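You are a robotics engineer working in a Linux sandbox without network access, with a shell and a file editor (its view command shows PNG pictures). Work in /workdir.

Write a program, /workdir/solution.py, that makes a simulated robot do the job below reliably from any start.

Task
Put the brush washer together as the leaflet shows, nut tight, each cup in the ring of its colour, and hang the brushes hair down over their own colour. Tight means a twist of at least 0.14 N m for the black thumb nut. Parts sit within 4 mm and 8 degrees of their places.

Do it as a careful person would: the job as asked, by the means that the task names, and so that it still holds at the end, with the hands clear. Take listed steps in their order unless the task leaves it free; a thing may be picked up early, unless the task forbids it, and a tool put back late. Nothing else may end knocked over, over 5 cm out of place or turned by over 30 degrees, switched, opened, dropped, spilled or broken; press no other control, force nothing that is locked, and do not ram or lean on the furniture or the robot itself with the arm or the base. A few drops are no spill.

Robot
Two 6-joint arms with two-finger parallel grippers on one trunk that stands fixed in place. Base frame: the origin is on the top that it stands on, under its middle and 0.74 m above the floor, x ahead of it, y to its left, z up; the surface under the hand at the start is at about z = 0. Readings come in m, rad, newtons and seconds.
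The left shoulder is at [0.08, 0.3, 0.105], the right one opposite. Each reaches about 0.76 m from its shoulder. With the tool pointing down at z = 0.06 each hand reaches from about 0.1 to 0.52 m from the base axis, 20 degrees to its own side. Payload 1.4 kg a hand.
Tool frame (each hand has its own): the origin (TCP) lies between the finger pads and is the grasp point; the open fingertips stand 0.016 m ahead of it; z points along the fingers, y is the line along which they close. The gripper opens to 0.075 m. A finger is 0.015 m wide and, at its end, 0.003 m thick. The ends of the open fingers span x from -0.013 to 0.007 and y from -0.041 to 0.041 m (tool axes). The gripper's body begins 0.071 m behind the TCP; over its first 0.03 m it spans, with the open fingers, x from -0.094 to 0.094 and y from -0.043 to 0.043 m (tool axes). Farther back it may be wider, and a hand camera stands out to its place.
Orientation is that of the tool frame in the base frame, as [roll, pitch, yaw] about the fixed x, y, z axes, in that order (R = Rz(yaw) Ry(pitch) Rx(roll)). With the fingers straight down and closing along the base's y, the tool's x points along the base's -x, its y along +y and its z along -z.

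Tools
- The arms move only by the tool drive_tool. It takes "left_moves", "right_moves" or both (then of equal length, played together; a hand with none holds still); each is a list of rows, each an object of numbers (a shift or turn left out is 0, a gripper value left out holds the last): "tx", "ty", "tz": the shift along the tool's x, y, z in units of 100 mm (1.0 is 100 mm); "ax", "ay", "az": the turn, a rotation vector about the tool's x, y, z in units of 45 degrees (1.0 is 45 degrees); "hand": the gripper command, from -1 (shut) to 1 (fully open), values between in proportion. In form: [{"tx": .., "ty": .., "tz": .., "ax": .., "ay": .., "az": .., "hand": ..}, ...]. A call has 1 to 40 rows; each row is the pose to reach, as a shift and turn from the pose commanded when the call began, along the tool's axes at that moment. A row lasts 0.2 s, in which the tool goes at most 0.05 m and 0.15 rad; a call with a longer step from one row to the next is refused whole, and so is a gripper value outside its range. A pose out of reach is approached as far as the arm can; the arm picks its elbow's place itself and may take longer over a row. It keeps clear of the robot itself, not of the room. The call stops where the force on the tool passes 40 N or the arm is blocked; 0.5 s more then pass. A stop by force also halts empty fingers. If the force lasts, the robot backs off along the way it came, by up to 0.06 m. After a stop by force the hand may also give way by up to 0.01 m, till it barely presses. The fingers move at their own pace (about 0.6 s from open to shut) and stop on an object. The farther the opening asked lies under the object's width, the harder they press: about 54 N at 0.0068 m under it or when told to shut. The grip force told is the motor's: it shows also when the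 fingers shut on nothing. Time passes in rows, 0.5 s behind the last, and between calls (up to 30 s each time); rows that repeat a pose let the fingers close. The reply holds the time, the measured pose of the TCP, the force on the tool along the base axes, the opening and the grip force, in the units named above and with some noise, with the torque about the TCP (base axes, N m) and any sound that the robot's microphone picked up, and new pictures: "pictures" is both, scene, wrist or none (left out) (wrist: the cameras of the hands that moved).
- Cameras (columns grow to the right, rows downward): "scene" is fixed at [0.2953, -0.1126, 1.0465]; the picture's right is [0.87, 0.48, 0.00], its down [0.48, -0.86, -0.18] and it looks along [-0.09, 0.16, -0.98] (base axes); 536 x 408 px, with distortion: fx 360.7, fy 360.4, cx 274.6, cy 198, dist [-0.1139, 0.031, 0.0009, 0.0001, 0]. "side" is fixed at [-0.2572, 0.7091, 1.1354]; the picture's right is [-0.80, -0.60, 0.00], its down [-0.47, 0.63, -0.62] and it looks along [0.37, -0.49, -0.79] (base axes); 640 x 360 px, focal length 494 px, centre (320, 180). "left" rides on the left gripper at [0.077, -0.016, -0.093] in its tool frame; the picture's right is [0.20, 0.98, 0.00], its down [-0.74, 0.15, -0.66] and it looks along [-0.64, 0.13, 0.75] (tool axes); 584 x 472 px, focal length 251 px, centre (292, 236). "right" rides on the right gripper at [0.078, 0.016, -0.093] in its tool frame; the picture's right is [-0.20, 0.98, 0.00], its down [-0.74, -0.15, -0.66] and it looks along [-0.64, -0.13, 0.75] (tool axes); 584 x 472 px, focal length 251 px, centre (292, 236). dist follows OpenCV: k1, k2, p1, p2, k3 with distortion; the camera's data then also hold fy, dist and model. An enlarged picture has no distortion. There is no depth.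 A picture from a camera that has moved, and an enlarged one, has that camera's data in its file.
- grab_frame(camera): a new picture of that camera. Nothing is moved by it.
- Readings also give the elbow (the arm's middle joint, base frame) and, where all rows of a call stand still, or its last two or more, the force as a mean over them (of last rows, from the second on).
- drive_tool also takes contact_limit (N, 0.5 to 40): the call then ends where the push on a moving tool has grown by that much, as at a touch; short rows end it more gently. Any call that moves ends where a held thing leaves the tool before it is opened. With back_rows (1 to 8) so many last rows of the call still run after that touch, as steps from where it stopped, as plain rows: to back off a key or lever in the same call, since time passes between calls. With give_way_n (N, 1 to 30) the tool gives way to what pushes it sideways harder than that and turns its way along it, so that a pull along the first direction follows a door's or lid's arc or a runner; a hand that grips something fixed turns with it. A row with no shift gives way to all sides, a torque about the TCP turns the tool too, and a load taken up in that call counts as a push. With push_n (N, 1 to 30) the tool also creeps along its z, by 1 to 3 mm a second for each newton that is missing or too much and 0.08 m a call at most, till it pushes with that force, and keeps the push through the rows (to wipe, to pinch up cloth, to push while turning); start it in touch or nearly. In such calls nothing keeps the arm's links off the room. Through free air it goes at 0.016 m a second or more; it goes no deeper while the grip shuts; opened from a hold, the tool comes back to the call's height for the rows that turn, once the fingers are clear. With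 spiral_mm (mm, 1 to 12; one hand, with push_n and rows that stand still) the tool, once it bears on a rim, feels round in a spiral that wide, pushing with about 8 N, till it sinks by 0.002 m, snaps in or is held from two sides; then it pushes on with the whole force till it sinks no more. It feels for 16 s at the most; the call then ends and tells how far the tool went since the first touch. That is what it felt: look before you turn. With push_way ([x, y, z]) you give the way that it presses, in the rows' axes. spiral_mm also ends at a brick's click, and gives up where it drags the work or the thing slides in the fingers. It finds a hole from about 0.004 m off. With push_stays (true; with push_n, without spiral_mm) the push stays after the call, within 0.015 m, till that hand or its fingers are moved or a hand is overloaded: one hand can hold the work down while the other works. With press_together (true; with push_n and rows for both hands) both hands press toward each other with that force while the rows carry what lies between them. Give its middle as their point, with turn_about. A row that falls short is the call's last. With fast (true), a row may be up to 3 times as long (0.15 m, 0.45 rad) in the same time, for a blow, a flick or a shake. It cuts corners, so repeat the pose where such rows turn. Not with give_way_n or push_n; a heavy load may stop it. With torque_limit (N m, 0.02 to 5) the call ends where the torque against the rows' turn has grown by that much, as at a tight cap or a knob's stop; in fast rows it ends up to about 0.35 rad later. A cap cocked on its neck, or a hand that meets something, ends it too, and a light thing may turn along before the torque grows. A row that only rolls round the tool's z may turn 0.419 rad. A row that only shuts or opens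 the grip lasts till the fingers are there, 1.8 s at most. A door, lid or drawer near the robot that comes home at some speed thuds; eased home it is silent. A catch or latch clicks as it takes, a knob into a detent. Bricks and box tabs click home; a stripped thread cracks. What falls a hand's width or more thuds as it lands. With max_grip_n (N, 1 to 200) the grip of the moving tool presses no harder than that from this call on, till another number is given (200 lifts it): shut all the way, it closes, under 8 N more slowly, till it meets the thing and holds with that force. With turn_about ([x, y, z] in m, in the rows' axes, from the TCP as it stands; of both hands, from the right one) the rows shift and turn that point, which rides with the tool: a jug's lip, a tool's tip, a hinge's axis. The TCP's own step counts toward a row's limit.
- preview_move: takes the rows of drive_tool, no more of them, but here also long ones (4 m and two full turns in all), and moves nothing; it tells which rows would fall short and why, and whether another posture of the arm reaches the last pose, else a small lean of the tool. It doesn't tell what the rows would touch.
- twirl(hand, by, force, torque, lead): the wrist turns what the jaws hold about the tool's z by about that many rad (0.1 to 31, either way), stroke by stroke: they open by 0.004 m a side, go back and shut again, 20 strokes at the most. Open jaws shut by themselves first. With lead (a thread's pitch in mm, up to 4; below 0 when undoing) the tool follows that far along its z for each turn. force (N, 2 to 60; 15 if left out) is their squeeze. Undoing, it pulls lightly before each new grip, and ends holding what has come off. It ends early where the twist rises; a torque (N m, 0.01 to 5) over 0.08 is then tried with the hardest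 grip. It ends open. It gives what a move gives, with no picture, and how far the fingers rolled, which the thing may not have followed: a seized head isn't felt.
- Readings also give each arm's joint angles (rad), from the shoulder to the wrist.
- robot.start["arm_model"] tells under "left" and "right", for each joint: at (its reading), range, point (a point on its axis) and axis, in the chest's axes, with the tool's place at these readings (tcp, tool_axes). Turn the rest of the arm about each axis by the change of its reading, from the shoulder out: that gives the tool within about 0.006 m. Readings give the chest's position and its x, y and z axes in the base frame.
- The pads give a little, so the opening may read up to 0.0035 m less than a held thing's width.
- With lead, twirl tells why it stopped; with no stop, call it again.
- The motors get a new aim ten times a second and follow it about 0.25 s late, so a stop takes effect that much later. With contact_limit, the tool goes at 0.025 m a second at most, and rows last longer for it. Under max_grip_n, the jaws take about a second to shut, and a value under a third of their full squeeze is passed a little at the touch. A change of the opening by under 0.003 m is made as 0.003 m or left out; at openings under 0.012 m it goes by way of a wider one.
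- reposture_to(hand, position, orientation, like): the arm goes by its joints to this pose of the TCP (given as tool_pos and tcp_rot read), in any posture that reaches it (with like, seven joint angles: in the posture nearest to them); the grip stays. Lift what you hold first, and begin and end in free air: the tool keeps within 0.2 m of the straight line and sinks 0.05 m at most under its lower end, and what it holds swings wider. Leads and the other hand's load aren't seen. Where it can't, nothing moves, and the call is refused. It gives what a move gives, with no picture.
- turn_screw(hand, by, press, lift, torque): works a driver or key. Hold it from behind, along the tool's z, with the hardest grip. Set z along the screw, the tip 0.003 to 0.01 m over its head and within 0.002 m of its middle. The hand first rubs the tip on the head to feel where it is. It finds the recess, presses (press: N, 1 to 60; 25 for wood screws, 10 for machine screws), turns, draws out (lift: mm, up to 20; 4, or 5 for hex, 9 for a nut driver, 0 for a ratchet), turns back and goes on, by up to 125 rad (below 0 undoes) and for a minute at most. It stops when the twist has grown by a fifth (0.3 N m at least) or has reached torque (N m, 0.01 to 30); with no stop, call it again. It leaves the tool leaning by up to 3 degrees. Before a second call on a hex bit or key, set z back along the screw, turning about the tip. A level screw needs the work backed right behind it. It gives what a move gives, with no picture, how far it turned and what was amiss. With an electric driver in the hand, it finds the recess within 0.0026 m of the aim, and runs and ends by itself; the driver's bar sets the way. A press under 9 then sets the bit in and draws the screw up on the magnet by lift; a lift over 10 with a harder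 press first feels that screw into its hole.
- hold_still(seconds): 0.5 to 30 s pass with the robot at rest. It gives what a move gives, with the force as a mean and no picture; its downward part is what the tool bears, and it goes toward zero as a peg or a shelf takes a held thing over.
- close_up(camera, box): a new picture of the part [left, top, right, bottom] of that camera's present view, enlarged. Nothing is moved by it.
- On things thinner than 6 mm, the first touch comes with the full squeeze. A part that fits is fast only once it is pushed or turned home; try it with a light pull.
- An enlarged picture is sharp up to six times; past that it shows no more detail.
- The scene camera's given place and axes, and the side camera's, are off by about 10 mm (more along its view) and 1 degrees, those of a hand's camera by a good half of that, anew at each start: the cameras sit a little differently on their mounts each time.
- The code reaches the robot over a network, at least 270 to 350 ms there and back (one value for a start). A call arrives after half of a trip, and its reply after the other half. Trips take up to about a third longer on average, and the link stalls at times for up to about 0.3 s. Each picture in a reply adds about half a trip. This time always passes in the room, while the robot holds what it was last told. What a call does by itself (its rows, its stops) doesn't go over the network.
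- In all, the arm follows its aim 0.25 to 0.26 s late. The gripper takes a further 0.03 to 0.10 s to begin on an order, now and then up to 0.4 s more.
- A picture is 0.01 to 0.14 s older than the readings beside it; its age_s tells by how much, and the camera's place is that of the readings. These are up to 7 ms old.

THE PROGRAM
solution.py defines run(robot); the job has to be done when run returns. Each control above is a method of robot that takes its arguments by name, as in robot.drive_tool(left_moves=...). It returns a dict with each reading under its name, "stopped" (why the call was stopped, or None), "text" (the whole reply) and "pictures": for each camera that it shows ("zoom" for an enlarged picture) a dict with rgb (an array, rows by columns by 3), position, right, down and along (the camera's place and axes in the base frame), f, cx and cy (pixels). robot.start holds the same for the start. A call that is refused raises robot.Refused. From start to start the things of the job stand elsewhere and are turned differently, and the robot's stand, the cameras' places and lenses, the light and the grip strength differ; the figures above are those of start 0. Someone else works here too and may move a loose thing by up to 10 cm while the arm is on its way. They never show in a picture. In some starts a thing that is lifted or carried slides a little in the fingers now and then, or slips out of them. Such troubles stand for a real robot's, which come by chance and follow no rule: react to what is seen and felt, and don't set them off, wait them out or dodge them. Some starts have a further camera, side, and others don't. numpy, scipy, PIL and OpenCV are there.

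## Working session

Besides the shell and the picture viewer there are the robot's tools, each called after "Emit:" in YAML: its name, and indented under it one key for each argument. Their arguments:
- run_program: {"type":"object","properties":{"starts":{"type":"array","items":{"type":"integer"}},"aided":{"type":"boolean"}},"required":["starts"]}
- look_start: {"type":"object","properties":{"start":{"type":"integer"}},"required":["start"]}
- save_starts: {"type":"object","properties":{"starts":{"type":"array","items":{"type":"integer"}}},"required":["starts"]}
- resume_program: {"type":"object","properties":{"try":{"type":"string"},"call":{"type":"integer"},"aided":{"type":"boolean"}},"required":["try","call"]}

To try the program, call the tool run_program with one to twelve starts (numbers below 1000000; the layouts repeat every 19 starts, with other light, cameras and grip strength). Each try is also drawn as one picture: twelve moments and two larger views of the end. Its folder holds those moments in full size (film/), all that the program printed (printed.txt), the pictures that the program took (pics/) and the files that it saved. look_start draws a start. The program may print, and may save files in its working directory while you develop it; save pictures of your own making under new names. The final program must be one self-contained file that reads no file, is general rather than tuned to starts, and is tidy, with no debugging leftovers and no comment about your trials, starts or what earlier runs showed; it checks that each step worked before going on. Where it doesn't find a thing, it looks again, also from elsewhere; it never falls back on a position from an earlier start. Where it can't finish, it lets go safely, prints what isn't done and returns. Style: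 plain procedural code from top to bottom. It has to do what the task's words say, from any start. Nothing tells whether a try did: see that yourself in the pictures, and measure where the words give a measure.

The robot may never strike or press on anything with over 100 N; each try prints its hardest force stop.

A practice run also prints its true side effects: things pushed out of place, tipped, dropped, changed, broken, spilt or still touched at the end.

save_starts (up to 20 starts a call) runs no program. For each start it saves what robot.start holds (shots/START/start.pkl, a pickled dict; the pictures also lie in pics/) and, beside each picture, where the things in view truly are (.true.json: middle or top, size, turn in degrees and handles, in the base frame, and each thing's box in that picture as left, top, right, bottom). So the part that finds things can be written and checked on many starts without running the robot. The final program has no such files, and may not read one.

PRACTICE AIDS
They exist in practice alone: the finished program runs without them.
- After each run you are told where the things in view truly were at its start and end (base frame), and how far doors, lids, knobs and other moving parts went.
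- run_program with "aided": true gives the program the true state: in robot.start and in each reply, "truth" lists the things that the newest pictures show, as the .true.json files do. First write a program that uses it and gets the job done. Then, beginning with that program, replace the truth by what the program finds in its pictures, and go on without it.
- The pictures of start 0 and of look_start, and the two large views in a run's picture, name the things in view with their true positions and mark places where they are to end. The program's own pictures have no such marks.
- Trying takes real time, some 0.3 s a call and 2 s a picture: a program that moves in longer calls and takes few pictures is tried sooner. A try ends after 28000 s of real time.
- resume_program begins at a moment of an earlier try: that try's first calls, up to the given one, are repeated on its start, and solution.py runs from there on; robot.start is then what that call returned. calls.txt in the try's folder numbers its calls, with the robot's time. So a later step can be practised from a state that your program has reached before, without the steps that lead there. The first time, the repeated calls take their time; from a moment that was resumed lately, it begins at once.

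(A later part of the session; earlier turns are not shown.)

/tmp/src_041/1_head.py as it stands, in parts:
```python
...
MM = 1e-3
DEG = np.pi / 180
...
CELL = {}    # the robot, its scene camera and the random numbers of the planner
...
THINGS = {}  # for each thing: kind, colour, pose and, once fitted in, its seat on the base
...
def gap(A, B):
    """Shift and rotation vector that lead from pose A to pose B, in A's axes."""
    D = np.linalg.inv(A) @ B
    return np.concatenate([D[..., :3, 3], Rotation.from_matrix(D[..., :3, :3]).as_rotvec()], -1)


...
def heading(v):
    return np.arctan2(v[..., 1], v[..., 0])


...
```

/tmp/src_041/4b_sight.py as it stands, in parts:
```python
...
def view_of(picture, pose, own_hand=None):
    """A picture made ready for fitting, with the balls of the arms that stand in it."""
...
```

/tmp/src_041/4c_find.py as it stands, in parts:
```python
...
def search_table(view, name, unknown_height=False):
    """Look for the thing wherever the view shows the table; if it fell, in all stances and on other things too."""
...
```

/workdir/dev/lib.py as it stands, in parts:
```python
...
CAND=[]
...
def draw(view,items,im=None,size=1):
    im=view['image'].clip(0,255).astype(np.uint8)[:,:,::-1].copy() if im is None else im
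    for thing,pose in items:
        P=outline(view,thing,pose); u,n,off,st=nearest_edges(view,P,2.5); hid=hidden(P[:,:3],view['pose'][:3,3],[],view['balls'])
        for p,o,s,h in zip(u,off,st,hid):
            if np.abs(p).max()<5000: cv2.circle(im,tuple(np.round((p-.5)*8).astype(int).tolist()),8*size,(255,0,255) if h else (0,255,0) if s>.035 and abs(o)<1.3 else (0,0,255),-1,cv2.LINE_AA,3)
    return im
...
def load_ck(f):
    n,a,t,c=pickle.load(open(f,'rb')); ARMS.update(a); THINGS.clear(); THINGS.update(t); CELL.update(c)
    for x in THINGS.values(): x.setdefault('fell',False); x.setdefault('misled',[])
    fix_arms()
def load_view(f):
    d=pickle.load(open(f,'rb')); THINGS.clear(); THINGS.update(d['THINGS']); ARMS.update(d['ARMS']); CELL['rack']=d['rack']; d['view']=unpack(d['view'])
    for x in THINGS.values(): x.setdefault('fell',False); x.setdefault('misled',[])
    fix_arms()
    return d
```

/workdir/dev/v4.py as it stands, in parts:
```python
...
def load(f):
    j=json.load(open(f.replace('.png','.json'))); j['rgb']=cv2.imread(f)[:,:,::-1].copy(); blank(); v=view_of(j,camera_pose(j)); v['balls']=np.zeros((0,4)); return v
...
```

```bash
cd /workdir; R=runs/041_start184; cat > dev/y3.py <<'E'
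from lib import *
R='/workdir/runs/041_start184/'
d=load_view(R+'s0013_survey.pkl'); print(d.keys()); P=THINGS['base']['pose']; print('survey',P[:3,3]/MM,heading(P[:3,0])/DEG)
load_ck(R+'ck0057.pkl'); P=THINGS['base']['pose']; print('ck',P[:3,3]/MM,heading(P[:3,0])/DEG)
E
cd dev; python3 y3.py; cd ..; python3 dev/mont.py /tmp/m.png 2 1.3 $R/pics/040_zoom.png $R/pics/069_zoom.png $R/pics/036_zoom.png $R/v0032_solve.jpg; sed -n 1,60p src/4b_sight.py; sed -n 82,195p src/4b_sight.py; grep -n "base" src/4a_outline.py
```

```text
dict_keys(['view', 'ARMS', 'THINGS', 'rack'])
survey [274.8   71.34   0.  ] 4.9310684329666
ck [283.69  58.67  -0.  ] 3.5587643672583726
# ---------------------------------------------------------------- pictures

def camera_pose(picture):
    axes = np.array([picture["right"], picture["down"], picture["along"]]).T
    return frame(Rotation.from_matrix(axes).as_matrix(), picture["position"])


def lens_of(picture):
    return dict(size=np.array(picture["rgb"].shape[1::-1]), f=picture["f"],
                centre=np.array([picture["cx"], picture["cy"]]))


def view_of(picture, pose, own_hand=None):
    """A picture made ready for fitting, with the balls of the arms that stand in it."""
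    balls = [placed_balls(tool_pose(hand), hand_balls(hand, ARMS[hand]["width"], camera=False))
             if hand == own_hand else robot_balls(hand, ARMS[hand]["q"], hand_balls(hand, ARMS[hand]["width"]))
             for hand in HANDS]
    return dict(lens_of(picture), image=cv2.GaussianBlur(picture["rgb"].astype(np.float32), (0, 0), 0.8),
                pose=pose, balls=np.vstack(balls), slopes={})


def project(view, points):
    local = (points - view["pose"][:3, 3]) @ view["pose"][:3, :3]
    return view["centre"] + view["f"] * local[..., :2] / local[..., 2:].clip(0.01)


def in_picture(view, pixels, border=6):
    return ((pixels > border) & (pixels < view["size"] - border)).all(-1)


def enlarged(camera, pose, point, zoom):
    """Close-up of the part of the camera's picture round a point."""
    lens = CELL["lenses"][camera]
    size = lens["size"]
    corner = np.clip(project(dict(lens, pose=pose), point) - size / zoom / 2, 0, size - size / zoom)
    box = [*corner.tolist(), *(corner + size / zoom).tolist()]
    return CELL["robot"].close_up(camera=camera, box=box)["pictures"]["zoom"]


def hand_view(hand, point=None, zoom=1.6):
    """A new picture of the hand's camera: all of it, or enlarged round a point."""
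    arm = ARMS[hand]
    if point is None:
        picture = CELL["robot"].grab_frame(camera=hand)["pictures"][hand]
    else:
        picture = enlarged(hand, tool_pose(hand) @ arm["mount"], point, zoom)
    arm["q"] = angles(shifted(camera_pose(picture) @ np.linalg.inv(arm["told_mount"]), -SHOULDERS[hand]))
    return view_of(picture, tool_pose(hand) @ arm["mount"], hand)


def framed_view(hand, points, most=5):
    """A new picture of the hand's camera, enlarged as far as all these points stay in it."""
    lens = dict(CELL["lenses"][hand], pose=tool_pose(hand) @ ARMS[hand]["mount"])
    pixels = project(lens, points).clip(0, lens["size"])
    low, high = pixels.min(0), pixels.max(0)
    ray = np.r_[((low + high) / 2 - lens["centre"]) / lens["f"], 1]
    zoom = (lens["size"] / (1.25 * (high - low) + 20)).min()
    return hand_view(hand, carry(lens["pose"], ray), np.clip(zoom, 1.1, most))


def across_edges(view, points):
    """Pixels of the edge points, and the picture's directions across the edges, out of the thing."""
    pixels = project(view, points[:, :3])
    along, out = (project(view, points[:, :3] + 1e-6 * points[:, k:k + 3]) - pixels for k in (3, 6))
    normals = along[:, ::-1] * [1, -1] / (length(along)[:, None] + 1e-15)
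    return pixels, normals * np.where(np.einsum("ij,ij->i", normals, out) < 0, -1, 1)[:, None]


def contrast(steps, shades):
    """How much the colour steps from outside to inside look like the expected ones."""
    return np.where(shades.any(-1), np.einsum("...c,...c->...", steps, shades), 0.45 * length(steps))


def scan(view, thing, trials, grain, keep=3, accept=lambda pose: True):
    """The poses whose outlines suit the picture best. trials: pairs of a pose and shifts for it."""
    trials = [(turn, shifts) for turn, shifts in trials if len(shifts)]
    if not trials:
        return []
    distance = length(trials[0][0][:3, 3] + trials[0][1].mean(0) - view["pose"][:3, 3])
    blur = float(np.round(np.clip(0.6 * grain * view["f"] / distance, 1, 8)))
    if blur not in view["slopes"]:
        smooth = cv2.GaussianBlur(np.log(view["image"] + 30), (0, 0), blur)
        slopes = np.stack(np.gradient(smooth, axis=(1, 0)), 2) * -2.5 * blur
        slopes[[0, -1]] = slopes[:, [0, -1]] = 0
        view["slopes"][blur] = slopes
    slopes, limit = view["slopes"][blur], view["size"] - 1
    found = []
    for turn, shifts in trials:
        cells = np.floor((shifts - shifts.min(0)) / max(0.1, distance / 5)) @ [1, 100, 0]
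        for cell in np.unique(cells):
            best = shifts[cells == cell]
            middle = best.mean(0)
            points = outline(view, thing, shifted(turn, middle))
            normals = across_edges(view, points)[1]
            for part in (slice(0, None, max(1, len(points) // 22)), slice(None)):
                places = points[part, :3] + (best - middle)[:, None]
                column, row = np.moveaxis(project(view, places).clip(0, limit).astype(int), -1, 0)
                steps = (slopes[row, column] * normals[part, :, None]).sum(2)
                scores = np.tanh(contrast(steps, points[part, 9:]) / 0.12).mean(1)
                order = np.argsort(-scores)[:max(40, len(best) // 25)]
                best, scores = best[order], scores[order]
            found += [(score, shifted(turn, shift)) for score, shift in zip(scores[:25], best)]
    poses = []
    for _, pose in sorted(found, key=lambda item: -item[0])[:1000]:
        if all(length(gap(pose, other) * [1, 1, 1, 0.04, 0.04, 0.04]) > 0.015 for other in poses) and accept(pose):
            poses.append(pose)
        if len(poses) == keep:
            break
    return poses


def nearest_edges(view, points, reach):
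    """For each edge point: its pixel, the way across, how far off the picture's edge lies, and its strength."""
    pixels, normals = across_edges(view, points)
    offsets = np.arange(-reach - 1.5, reach + 1.6, 0.5)
    tracks = (pixels[:, None] + offsets[:, None] * normals[:, None] - 0.5).astype(np.float32)
    aside = (normals[:, None, ::-1] * [1.3, -1.3]).astype(np.float32)
    colours = sum(cv2.remap(view["image"], tracks + k * aside, None, cv2.INTER_LINEAR, borderMode=cv2.BORDER_REPLICATE)
                  for k in (-1, 0, 1)) / 3
    steps = (colours[:, :-4] - colours[:, 4:]) / (colours.mean(1, keepdims=True) + 30)
    strength = contrast(steps, points[:, None, 9:])
    before, at, after, offsets = strength[:, :-2], strength[:, 1:-1], strength[:, 2:], offsets[3:-3]
    peaks = np.where((at >= before) & (at > after), np.tanh(at / 0.25), -1)
    pick = np.arange(len(points)), (peaks * (1 - 0.5 * (offsets / reach) ** 2)).argmax(1)
    bend = np.minimum(before[pick] - 2 * at[pick] + after[pick], -1e-6)
    off = offsets[pick[1]] + (0.25 * (before[pick] - after[pick]) / bend).clip(-0.5, 0.5)
    return pixels, normals, off, np.where(peaks[pick] > 0, at[pick], 0)


def fit(sights, pose, spread, pivot=None, solids=(), reach=3.0):
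    """Move the pose until the outlines lie on the pictures' edges.

    sights: (view, thing) pairs. spread: how far the pose may be off, in mm and degrees, along and
    about the pivot's axes. Returns the pose and the share of the edge points that were met.
    """
    pivot = frame(p=pose[:3, 3]) if pivot is None else pivot
    held, x = np.linalg.inv(pivot) @ pose, np.zeros(6)
    # The seventh unknown is by how many pixels blur and glare make the thing look fatter.
    stiffness = np.diag(1 / np.r_[np.multiply(spread, [MM] * 3 + [DEG] * 3) + 1e-7, 0.7] ** 2)
    for step, share in enumerate((1, 1, 0.7, 0.5, 0.35, 0.25, 0, 0, 0)):
        moved = pivot @ nudge(x)
        if step in (0, 3, 6):
            shown, total = [], 0
            for view, thing in sights:
                points = outline(view, thing, moved @ held)
                total += len(points)
                points = points[in_picture(view, project(view, points[:, :3]))
                                & ~hidden(points[:, :3], view["pose"][:3, 3], solids, view["balls"])]
                shown.append((view, points, np.linalg.inv(moved)))
            shown = [item for item in shown if len(item[1]) >= 10]
            if not shown:
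                return pose, 0.0
        slopes, offs, weights, met = [], [], [], []
        for view, points, back in shown:
            points = carry_edges(moved @ back, points)
            scale = view["f"] * MM / np.median(length(points[:, :3] - view["pose"][:3, 3]))
            pixels, normals, off, strength = nearest_edges(view, points, max(2.0, 0.8 * scale, share * reach * scale))
            trials = [carry(pivot @ nudge(x + d) @ np.linalg.inv(moved), points[:, :3]) for d in 1e-5 * np.eye(6)]
            slopes.append(np.c_[np.einsum("knd,nd->nk", project(view, np.array(trials)) - pixels, normals) / 1e-5,
                                points[:, 9:].any(1)])
            offs.append(off)
            weights.append(np.c_[np.tanh(strength / 0.1), 0 * off + max(0.6, 0.3 * scale, 0.4 * share * reach * scale)])
            met.append((strength > 0.035) & (np.abs(off) < max(1.3, 0.65 * scale)))
        slopes, offs, (trust, noise) = np.vstack(slopes), np.concatenate(offs), np.vstack(weights).T
        change = np.zeros(7)
        for _ in range(3):
            weight = 0.3 * trust / (noise ** 2 + (offs - slopes @ change) ** 2)
            change = np.linalg.solve(slopes.T * weight @ slopes + stiffness,
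                                     slopes.T @ (weight * offs) - stiffness[:, :6] @ x)
        x = x + change[:6]
    met = np.concatenate(met)
    return pivot @ nudge(x) @ held, met.sum() / max(len(met), 0.25 * total, 16)


84:def base_outline(eye, _):
181:OUTLINES = {"base": base_outline, "cup": cup_outline, "grid": grid_outline, "nut": nut_outline,
219:    """Edge points of the thing at this pose, in the base frame, but for those that it hides itself."""
228:    """The thing's edge points; those of the base take in the cups, and all that is seated on it hides some."""
230:    for part in THINGS.values() if thing["kind"] == "base" else []:
237:    return points[~hidden(points[:, :3], view["pose"][:3, 3], solids + solids_of("base", pose))] if solids else points
```

View /tmp/m.png

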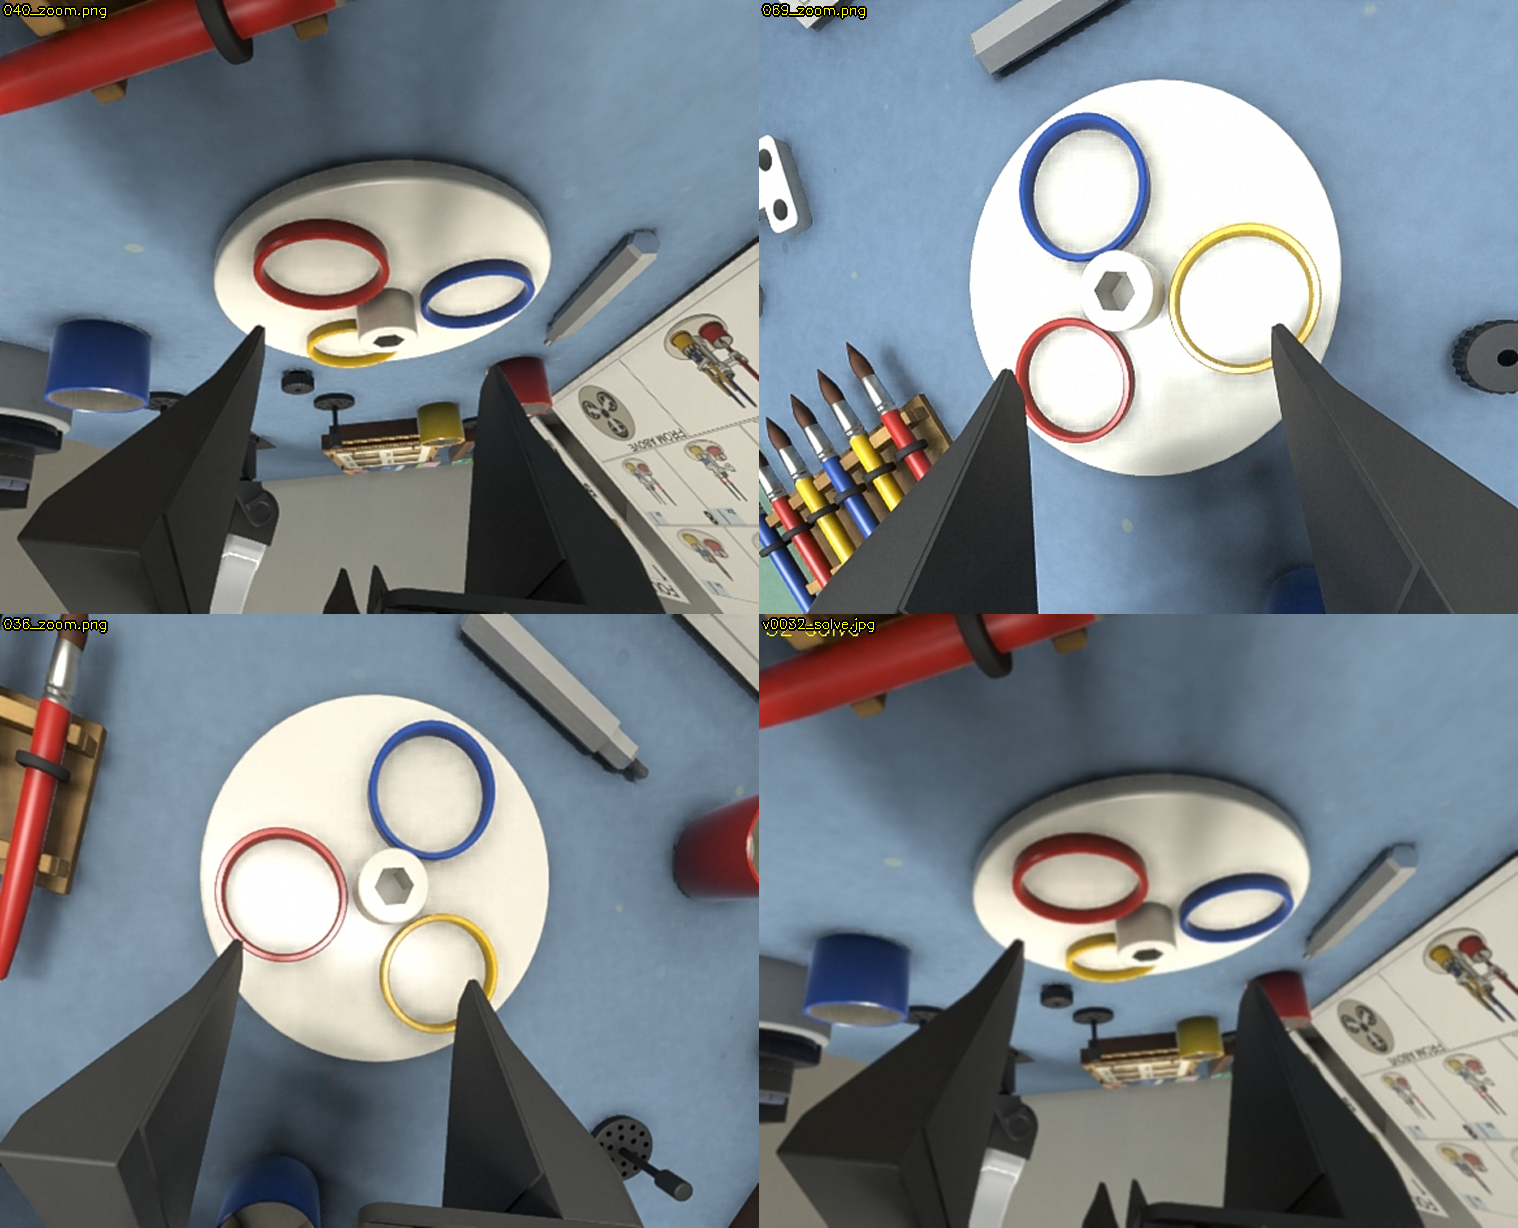

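```bash
cd /workdir; R=runs/041_start184; cat > dev/y3.py <<'E'
import lib
from lib import *
from PIL import Image
R='/workdir/runs/041_start184/'
load_ck(R+'ck0057.pkl'); P=THINGS['base']['pose']; print('ck',P[:3,3]/MM,heading(P[:3,0])/DEG)
ims=[]
for n in ('044','073'):
    p=json.load(open(R+f'pics/{n}_zoom.json')); p['rgb']=np.array(Image.open(R+f'pics/{n}_zoom.png').convert('RGB')); print(p['position'])
    v=view_of(p,CELL['scene']); CAND.clear(); s=search_table(v,'base')
    for c in CAND: print(c[0],c[2],c[1][:3,3]/MM,heading(c[1][:3,0])/DEG)
    print(None if s is None else gap(s,P)/([MM]*3+[DEG]*3))
    ims.append(draw(v,[(THINGS['base'],CAND[0][1])]))
cv2.imwrite('/tmp/m.png',np.hstack(ims))
E
cd dev; python3 y3.py; sed -n 60,100p ../src/4a_outline.py
```

```text
ck [283.69  58.67  -0.  ] 3.5587643672583726
[0.2808, -0.0412, 1.0481]
base 0.9239130434782609 [274.85  71.4    0.  ] -115.00869937762903
[  7.79  13.39   0.01   0.02  -0.04 118.57]
[0.2808, -0.0412, 1.0481]
base 0.9202898550724637 [274.86  71.34   0.  ] -114.99696774778378
[  7.75  13.35   0.01   0.01  -0.03 118.56]
def band(eye, radius, height, way, shade):
    """The edge across a rod, on the side that faces the eye."""
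    out = spokes(heading(eye) + np.linspace(-0.6, 0.6, 4))
    return edge_points(radius * out + height * UP, np.cross(UP, out), way * UP, shade)


def corners(across, height):
    return across / 3 ** 0.5 * spokes(np.arange(6) * 60 * DEG) + height * UP


def socket(across, height):
    ends = corners(across, height)
    return np.vstack([line(a, b, (a + b) * [1, 1, 0], "dark", 4) for a, b in zip(ends, np.roll(ends, 1, 0))])


def on_spokes(eye, part):
    """A part that stands 52 mm out on each of the three spokes."""
    parts = []
    for k in range(3):
        R, at = spin(2, k * 120 * DEG), 52 * spokes(np.array([k * 120 * DEG]))[0]
        parts.append(carry_edges(frame(R, at), part((eye - at) @ R, COLOURS[k])))
    return np.vstack(parts)


def base_outline(eye, _):
    def ring(eye, colour):
        shade = colour + " on white"
        outer = rim(eye, 32, 12, 18.5, shade, 36)
        filled = THINGS[colour + " cup"]["seated"]
        return outer if filled else np.vstack([outer, rim(eye, 28, 12, 18.5, shade, 24, hollow=True)])

    plate = circle(91.6, 12, "white", 72)
    parts = [plate[~facing(plate, eye * [0.6, 0.6, 1])], on_spokes(eye, ring)]
    return np.vstack(parts + [socket(16.4, 36)] * (not THINGS["post"]["seated"]))


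def cup_outline(eye, thing):
    colour = thing["colour"]
    mouth = [rim(eye, 25.1, 45, 45, colour, 40, hollow=True)] * bool(eye[2] > 55)
    points = np.vstack([rim(eye, 27.1, 0.6, 45.2, colour, 40), flanks(eye, [(4, 27), (43, 27)], colour, 8), *mouth])
    points[points[:, 2] < 1, :2] *= 0.97  # the foot is rounded
```

View /tmp/m.png

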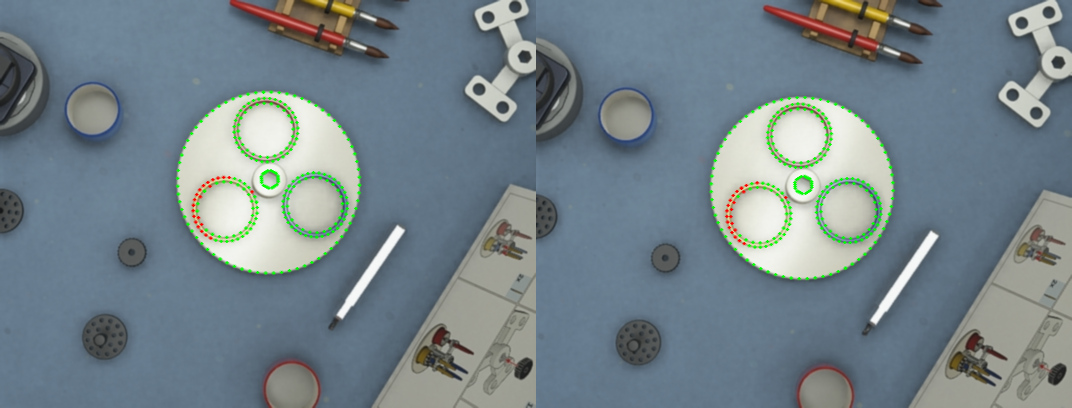

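```bash
cd /workdir; wc -l src/*; cat src/4c_find.py
```

```text
   103 src/1_head.py
   169 src/2_arm.py
   292 src/3_room.py
   239 src/4a_outline.py
   195 src/4b_sight.py
   309 src/4c_find.py
   207 src/5_plan.py
    99 src/5b_calib.py
   611 src/6_job.py
    57 src/7_run.py
  2281 total
# ---------------------------------------------------------------- finding things

# core: height of the thing's middle on its axis; stances: slopes of that axis, in degrees from the
# vertical, at which it rests on the table, the usual one first; leaning: slopes at which it may lean on
# other things; headings: the turns to try; marks, shade, by: spots on it, the first at its middle, and
# how they stand out from the table; beside: darker spots next to it.
LOOKS = {
    "base": dict(core=12, stances=[0], headings=np.arange(0, 360, 10),
                 marks=[[-76, 0, 12], [38, 66, 12], [38, -66, 12], [-55, 0, 12]], shade="white", by=0.1),
    "cup": dict(core=22, stances=[0, 90, 180], headings=[0], marks=[[0, 0, 45]], shade="white", by=0.0),
    "grid": dict(core=7, stances=[0, 109], headings=[0], marks=[[0, 0, 7]], shade="dark", by=0.08),
    "nut": dict(core=11, stances=[0, 46, 90, 180], leaning=[22, 68, 112, 135, 158], headings=[0],
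                marks=[[0, 0, 13]], shade="dark", by=0.08),
    "hanger": dict(core=20, stances=[0], headings=np.arange(0, 120, 6),
                   marks=[[52, 0, 10], [-26, 45, 10], [-26, -45, 10]], shade="white", by=0.12),
    "post": dict(core=55, stances=[90], headings=np.arange(0, 360, 4),
                 marks=[[0, -8, 55], [0, -8, 10], [0, -8, 88]], shade="white", by=0.05,
                 beside=[[15, 0, 55], [-15, 0, 55], [0, 0, -7], [0, 0, 122], [15, 0, 10], [-15, 0, 10]]),
    "brush": dict(core=90, stances=[90], leaning=[70, 80, 100, 110], headings=np.arange(0, 360, 5),
                  marks=[[0, 0, 90], [0, 0, 60], [0, 0, 53], [0, 0, 67]], shade=None, by=0.2),
}
RACK = 0.022  # height of a brush's axis in the rack
SPINE = np.outer(np.arange(0, 171, 5) * MM, UP)  # points on a brush's axis
POST_REVERSED = frame(spin(0, np.pi), [0, 0, 0.126])
# The share of a thing's outline that a picture has to show: of a loose thing, and of one in its seat.
GOOD_FITS = {"base": 0.5, "cup": 0.55, "grid": 0.62, "nut": 0.7, "hanger": 0.6, "post": 0.45, "brush": 0.62}
SEATED_FITS = {"cup": 0.5, "grid": 0.45, "nut": 0.58, "hanger": 0.58, "post": 0.58, "brush": 0.45}


def core_of(kind, pose):
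    return pose[..., :3, 3] + LOOKS[kind]["core"] * MM * pose[..., :3, 2]


def onto_table(kind, poses):
    """The shifts that set the thing on the table, with its middle over the origin."""
    return -core_of(kind, poses) * [1, 1, 0] - lowest_point(kind, poses)[..., None] * UP


def resting_poses(kind, stance):
    """The thing at rest over the origin, turned every way."""
    headings = LOOKS[kind]["headings"]
    if stance % 180 and len(headings) == 1:
        headings = np.arange(0, 360, 12)
    poses = frame(spin(2, np.multiply(headings, DEG)) @ spin(1, stance * DEG) @ spin(2, -90 * DEG))
    return shifted(poses, onto_table(kind, poses))


def slopes_to_try(thing):
    look = LOOKS[thing["kind"]]
    return look["stances"] + look.get("leaning", []) if thing["fell"] else look["stances"][:1]


def stance_of(kind, pose):
    return min(LOOKS[kind]["stances"], key=lambda stance: abs(stance * DEG - np.arccos(pose[2, 2].clip(-1, 1))))


def is_lying(pose):
    return abs(pose[2, 2]) < 0.95


def turned_about(pose, point, angle):
    """The pose turned about the vertical through a point."""
    return frame(spin(2, angle), point) @ frame(p=-point) @ pose


def colours_at(view, points):
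    pixels = project(view, points)
    column, row = pixels.clip(0, view["size"] - 1).astype(int).T
    return np.log(view["image"][row, column] + 30)


def has_its_colour(view, thing, pose):
    """Whether a cup or a brush's handle is of the right colour, or the post's shaft evenly grey."""
    kind = thing["kind"]
    if kind not in ("cup", "brush", "post"):
        return True
    if kind != "cup":
        spots = np.outer(np.arange(52, 160, 3) if kind == "brush" else np.arange(10, 90, 3), UP)
    elif (view["pose"][:3, 3] - pose[:3, 3]) @ pose[:3, 2] > 0.055:
        spots = circle(26, 45, "any", 40)[:, :3]
    else:
        spots = circle(12, 12, "any", 20)[:, :3]
    spots = carry(pose, spots * MM)
    spots = spots[in_picture(view, project(view, spots)) & ~hidden(spots, view["pose"][:3, 3], [], view["balls"])]
    if len(spots) < 5:
        return False
    colours = colours_at(view, spots)
    hues = colours @ np.array([SHADES[colour] for colour in COLOURS]).T
    if kind == "post":
        dev_post(np.percentile(np.abs(hues).max(1), 75), np.percentile(length(np.diff(colours, axis=0)), 75))  #DEV
        tint, flecks = np.abs(hues).max(1), length(np.diff(colours, axis=0))
        return np.percentile(tint, 75) < 0.3 and np.percentile(flecks, 75) < 0.2
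    if kind == "brush":
        sideways = 0.01 * unit(np.cross(pose[:3, 2], view["pose"][:3, 3] - pose[:3, 3]))
        if min(np.median(length(colours - colours_at(view, spots + side * sideways))) for side in (-1, 1)) < 0.15:
            return False
    own = COLOURS.index(thing["colour"])
    return np.median(hues[:, own] - np.delete(hues, own, 1).max(1)) > (0 if len(hues) > 20 and kind == "cup" else 0.2)


def faces_like_the_nut(view, pose):
    """Whether the nut's flat side, if this pose turns it to the eye, shows as an even grey."""
    if (view["pose"][:3, 3] - pose[:3, 3]) @ pose[:3, 2] < 0.04:
        return True
    rings = [colours_at(view, carry(pose, circle(radius, 16, "any", 24)[:, :3] * MM)) for radius in (5.5, 7, 8.5, 10)]
    return np.percentile(np.ptp(np.mean(rings, 2), axis=0), 75) < 0.11


def ends_like_the_post(view, pose):
    """Whether a lying bar ends where the post does, with the table showing on both sides of the stud."""
    flat = frame(spin(2, heading(pose[:3, 2])), pose[:3, 3])

    def stands_out(along, across):
        spots = grid_of(along, across, [0.0]) * MM
        aside = np.where(spots[:, 1:2] < 0, -1, 1) * [0, 0.022, 0] + spots * [1, 0, 1]
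        return np.median(length(colours_at(view, carry(flat, spots)) - colours_at(view, carry(flat, aside))))

    body = stands_out(np.arange(10, 90, 5), [-5, -1, 1, 5])
    ends = max(stands_out([118, 121, 124, 127], [-6.5, 6.5]), stands_out([-13, -11, -9], [-5, -1, 1, 5]))
    return ends < 0.75 * body


def is_taken(name, pose, eye):
    """Whether another thing of its kind is known to be at this pose or, seen from the eye, along a part of it."""
    kind = THINGS[name]["kind"]
    others = [thing["pose"] for other, thing in THINGS.items()
              if other != name and thing["kind"] == kind and thing["pose"] is not None]

    def overlap(other):
        own, its = unit(carry(pose, SPINE) - eye), carry(other, SPINE) - eye
        return (length(np.cross(own[:, None], its)).min(1) < 0.007).sum()

    return any(length(core_of(kind, other) - core_of(kind, pose)) < 0.02 or kind == "brush" and overlap(other) > 6
               for other in others)


def search(view, name, trials, grain, spread, guess=None):
    """The thing in this view, going by trial poses and a guess: (share of its outline, pose or None)."""
    thing = THINGS[name]
    kind = thing["kind"]

    def possible(pose, sure=False):
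        eye = view["pose"][:3, 3]
        some_bar = kind == "post" and not sure and guess is None and abs(unit(eye - pose[:3, 3]) @ pose[:3, 2]) < 0.5
        misleading = sum(length((place - core_of(kind, pose))[:2]) < 0.015 for place in thing["misled"]) > 1
        return not (misleading or is_taken(name, pose, eye) or some_bar and not ends_like_the_post(view, pose))

    def starts():
        yield from [] if guess is None else [guess]
        nearby = grid_of(np.arange(-6, 7), np.arange(-6, 7), [0]) * grain * 0.6
        twins = sum(other["kind"] == kind for other in THINGS.values())
        for pose in scan(view, thing, trials, grain, 3 + twins, possible):
            yield scan(view, thing, [(pose, nearby)], grain, 1)[0]

    best = (GOOD_FITS[kind] if guess is None else 0.52, None)
    for start in starts():
        pivot = frame(p=core_of(kind, start))
        pose, share = fit([(view, thing)], start, spread, pivot, solids_round(name), reach=1.5 * grain / MM)
        dev_candidate(view, name, pose, share)  #DEV
        if kind == "nut" and thing["fell"] and not faces_like_the_nut(view, pose):
            continue
        if share > best[0] and possible(pose, share > 0.85) and has_its_colour(view, thing, pose):
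            best = (share + 0.08 * (start is guess), pose)
        if best[0] > 0.85:
            break
    return best if best[1] is not None else (0, None)


def table_spots(step):
    """Points on the table within reach of the arms."""
    spots = grid_of(np.arange(0.02, 0.69, step), np.arange(-0.45, 0.65, step), [0.0])
    if THINGS["leaflet"]["pose"] is not None:
        x, y, _ = carry(np.linalg.inv(THINGS["leaflet"]["pose"]), spots).T
        spots = spots[(x < 0) | (y > 0.2)]
    return spots[np.minimum(*[length(spots - SHOULDERS[hand]) for hand in HANDS]) < 0.7]


def likely_poses(view, thing, stance, spots):
    """Trials for the thing in this stance, at those of the spots where the picture has its colours."""
    kind, look = thing["kind"], LOOKS[thing["kind"]]
    if kind == "cup" and stance:
        look = dict(marks=[[0, 0, 12]], shade=None, by=0.1)
    shade = SHADES[look["shade"] or thing["colour"]]
    table = np.median(colours_at(view, spots), 0)
    turns, trials = resting_poses(kind, stance), []
    if kind == "brush" and not thing["fell"]:
        turns = shifted(turns, (RACK - turns[0, 2, 3]) * UP)
    if kind in ("post", "brush"):
        middle = colours_at(view, spots + carry(turns[0], np.array(look["marks"][0]) * MM)) - table
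        grey = np.abs(middle @ np.array([SHADES["red"], SHADES["yellow"]]).T - 0.08).max(1) < 0.16
        spots = spots[(middle @ shade > look["by"]) & (grey | bool(thing["colour"]))]
    for turn in turns:
        likely, marks = spots, carry(turn, np.array(look["marks"]) * MM)
        for mark in marks:
            likely = likely[(colours_at(view, likely + mark) - table) @ shade > look["by"]]
        for spot in look.get("beside", []):
            step = colours_at(view, likely + marks[0]) - colours_at(view, likely + carry(turn, np.array(spot) * MM))
            likely = likely[step @ shade > 0.1]
        trials.append((turn, likely))
    return trials


def search_table(view, name, unknown_height=False):
    """Look for the thing wherever the view shows the table; if it fell, in all stances and on other things too."""
    thing = THINGS[name]
    kind, spots = thing["kind"], table_spots(0.003)
    spots = spots[in_picture(view, project(view, spots))]
    for solid in [] if thing["fell"] else solids_round(name):
        for height in [RACK + 0.004] if kind == "brush" else [0.004, 0.022]:
            spots = spots[distance_to(solid, spots + height * UP) > 0.003]
    if not len(spots):
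        return None
    found = []
    for slope in slopes_to_try(thing):
        height = 30 if unknown_height else 10 if thing["fell"] else 3 if slope else 0
        lean = 4 if thing["fell"] and "leaning" in LOOKS[kind] else 0.3
        oriented = slope % 180 > 0 or len(LOOKS[kind]["headings"]) > 1
        trials = likely_poses(view, thing, slope, spots)
        found.append(search(view, name, trials, 0.003, [6, 6, height, lean, lean, 6 * oriented]))
    pose = max(found, key=lambda item: item[0])[1]
    if pose is not None and (thing["fell"] or kind == "brush" and CELL["rack"]):
        return come_to_rest(view, name, pose)
    return pose


def come_to_rest(view, name, pose):
    """The pose moved along the line of sight until the thing lies on the table, or on what is under it."""
    kind = THINGS[name]["kind"]
    core = core_of(kind, pose)
    if kind == "brush" and lies_in_rack(along_sight(view, pose, core, RACK)):
        return along_sight(view, pose, core, RACK)
    poses = np.array([along_sight(view, pose, core, core[2] - lowest_point(kind, pose) + rise)
                      for rise in np.arange(0, 0.15, 0.002)])
    return poses[np.argmax(room_of(name, poses) > -0.004)]


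def along_sight(view, pose, point, height):
    """The pose moved along the line of sight until this point of it is at that height."""
    sight = point - view["pose"][:3, 3]
    return shifted(pose, sight * (height - point[2]) / sight[2])


def search_near(view, name, loose=False):
    """Look for the thing where it should be. loose: the camera's place is known only roughly."""
    thing = THINGS[name]
    kind, pose = thing["kind"], thing["pose"]
    oriented = is_lying(pose) or len(LOOKS[kind]["headings"]) > 1
    steps = np.arange(-0.02, 0.0201, 0.002)
    shifts = grid_of(steps, steps, [-0.008, 0.0, 0.008])
    lean = 5 if thing["fell"] else 1 if loose or is_lying(pose) else 0.3
    found = []
    for guess in [pose, pose @ POST_REVERSED] if kind == "post" else [pose]:
        trials = [(turned_about(guess, core_of(kind, guess), turn * DEG), shifts)
                  for turn in ([0, -4, 4] if oriented else [0])]
        found.append(search(view, name, trials, 0.002, [6, 6, 5, lean, lean, 5 * oriented], guess))
    for slope in slopes_to_try(thing) if thing["fell"] else []:
        turns = resting_poses(kind, slope)
        trials = [(shifted(turn, core_of(kind, pose) - core_of(kind, turn)), shifts) for turn in turns
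                  if kind not in ("brush", "post") or abs(turn[:2, 2] @ pose[:2, 2]) > 0.8]
        found.append(search(view, name, trials, 0.002, [6, 6, 5, lean, lean, 8]))
    return max(found, key=lambda item: item[0])[1]


def find_leaflet(view):
    shifts = grid_of(np.arange(0.4, 0.68, 0.007), np.arange(-0.2, 0.3, 0.007), [0.0])
    trials = [(frame(spin(2, turn * DEG)), shifts) for turn in range(-12, 13, 3)]
    fits = [fit([(view, THINGS["leaflet"])], start, [8, 8, 3, 1, 3, 3], reach=10)
            for start in scan(view, THINGS["leaflet"], trials, 0.008)]
    pose, share = max(fits, key=lambda item: item[1])
    dev_candidate(view, "leaflet", pose, share)  #DEV
    return pose if share > 0.4 else None


def note_pose(name, pose):
    """Remember where a thing is; what is seated on the base goes along with it."""
    if name == "base" and THINGS[name]["pose"] is not None:
        change = pose @ np.linalg.inv(THINGS[name]["pose"])
        for thing in THINGS.values():
            if thing["seated"]:
                thing["pose"] = change @ thing["pose"]
    THINGS[name]["pose"] = pose


def level(pose, height=0.0):
    return frame(spin(2, heading(pose[:3, 0])), [*pose[:2, 3], height])


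def note_area():
    found = [body_of(thing["kind"], thing["pose"])[:, :2] for name, thing in THINGS.items()
             if thing["pose"] is not None and name != "leaflet"]
    if found:
        CELL["area"] = ConvexHull(np.vstack(found)).equations


def lies_in_rack(pose):
    """Whether a brush at this pose is in one row with those that were found in the rack."""
    middle = pose[:3, 3] + 0.085 * pose[:3, 2]
    return any(at[:3, 0] @ pose[:3, 2] > 0.995 and (np.abs((middle - at[:3, 3]) @ at[:3, :2]) < [0.012, 0.11]).all()
               for at, *_ in CELL["rack"][::3])


def note_rack():
    """The rack is known from the brushes that lie in it."""
    brushes = [thing["pose"] for thing in THINGS.values() if thing["racked"] and thing["pose"] is not None]
    tips = [frame(spin(2, heading(pose[:3, 2])), pose[:3, 3] * [1, 1, 0]) for pose in brushes]
    CELL["rack"] = [block(half, 16, 0, top, tip @ frame(p=[x * MM, 0, 0]))
                    for tip in tips for x, half, top in ((85, 40, 5), (57, 4, 22), (114, 4, 22))]
```

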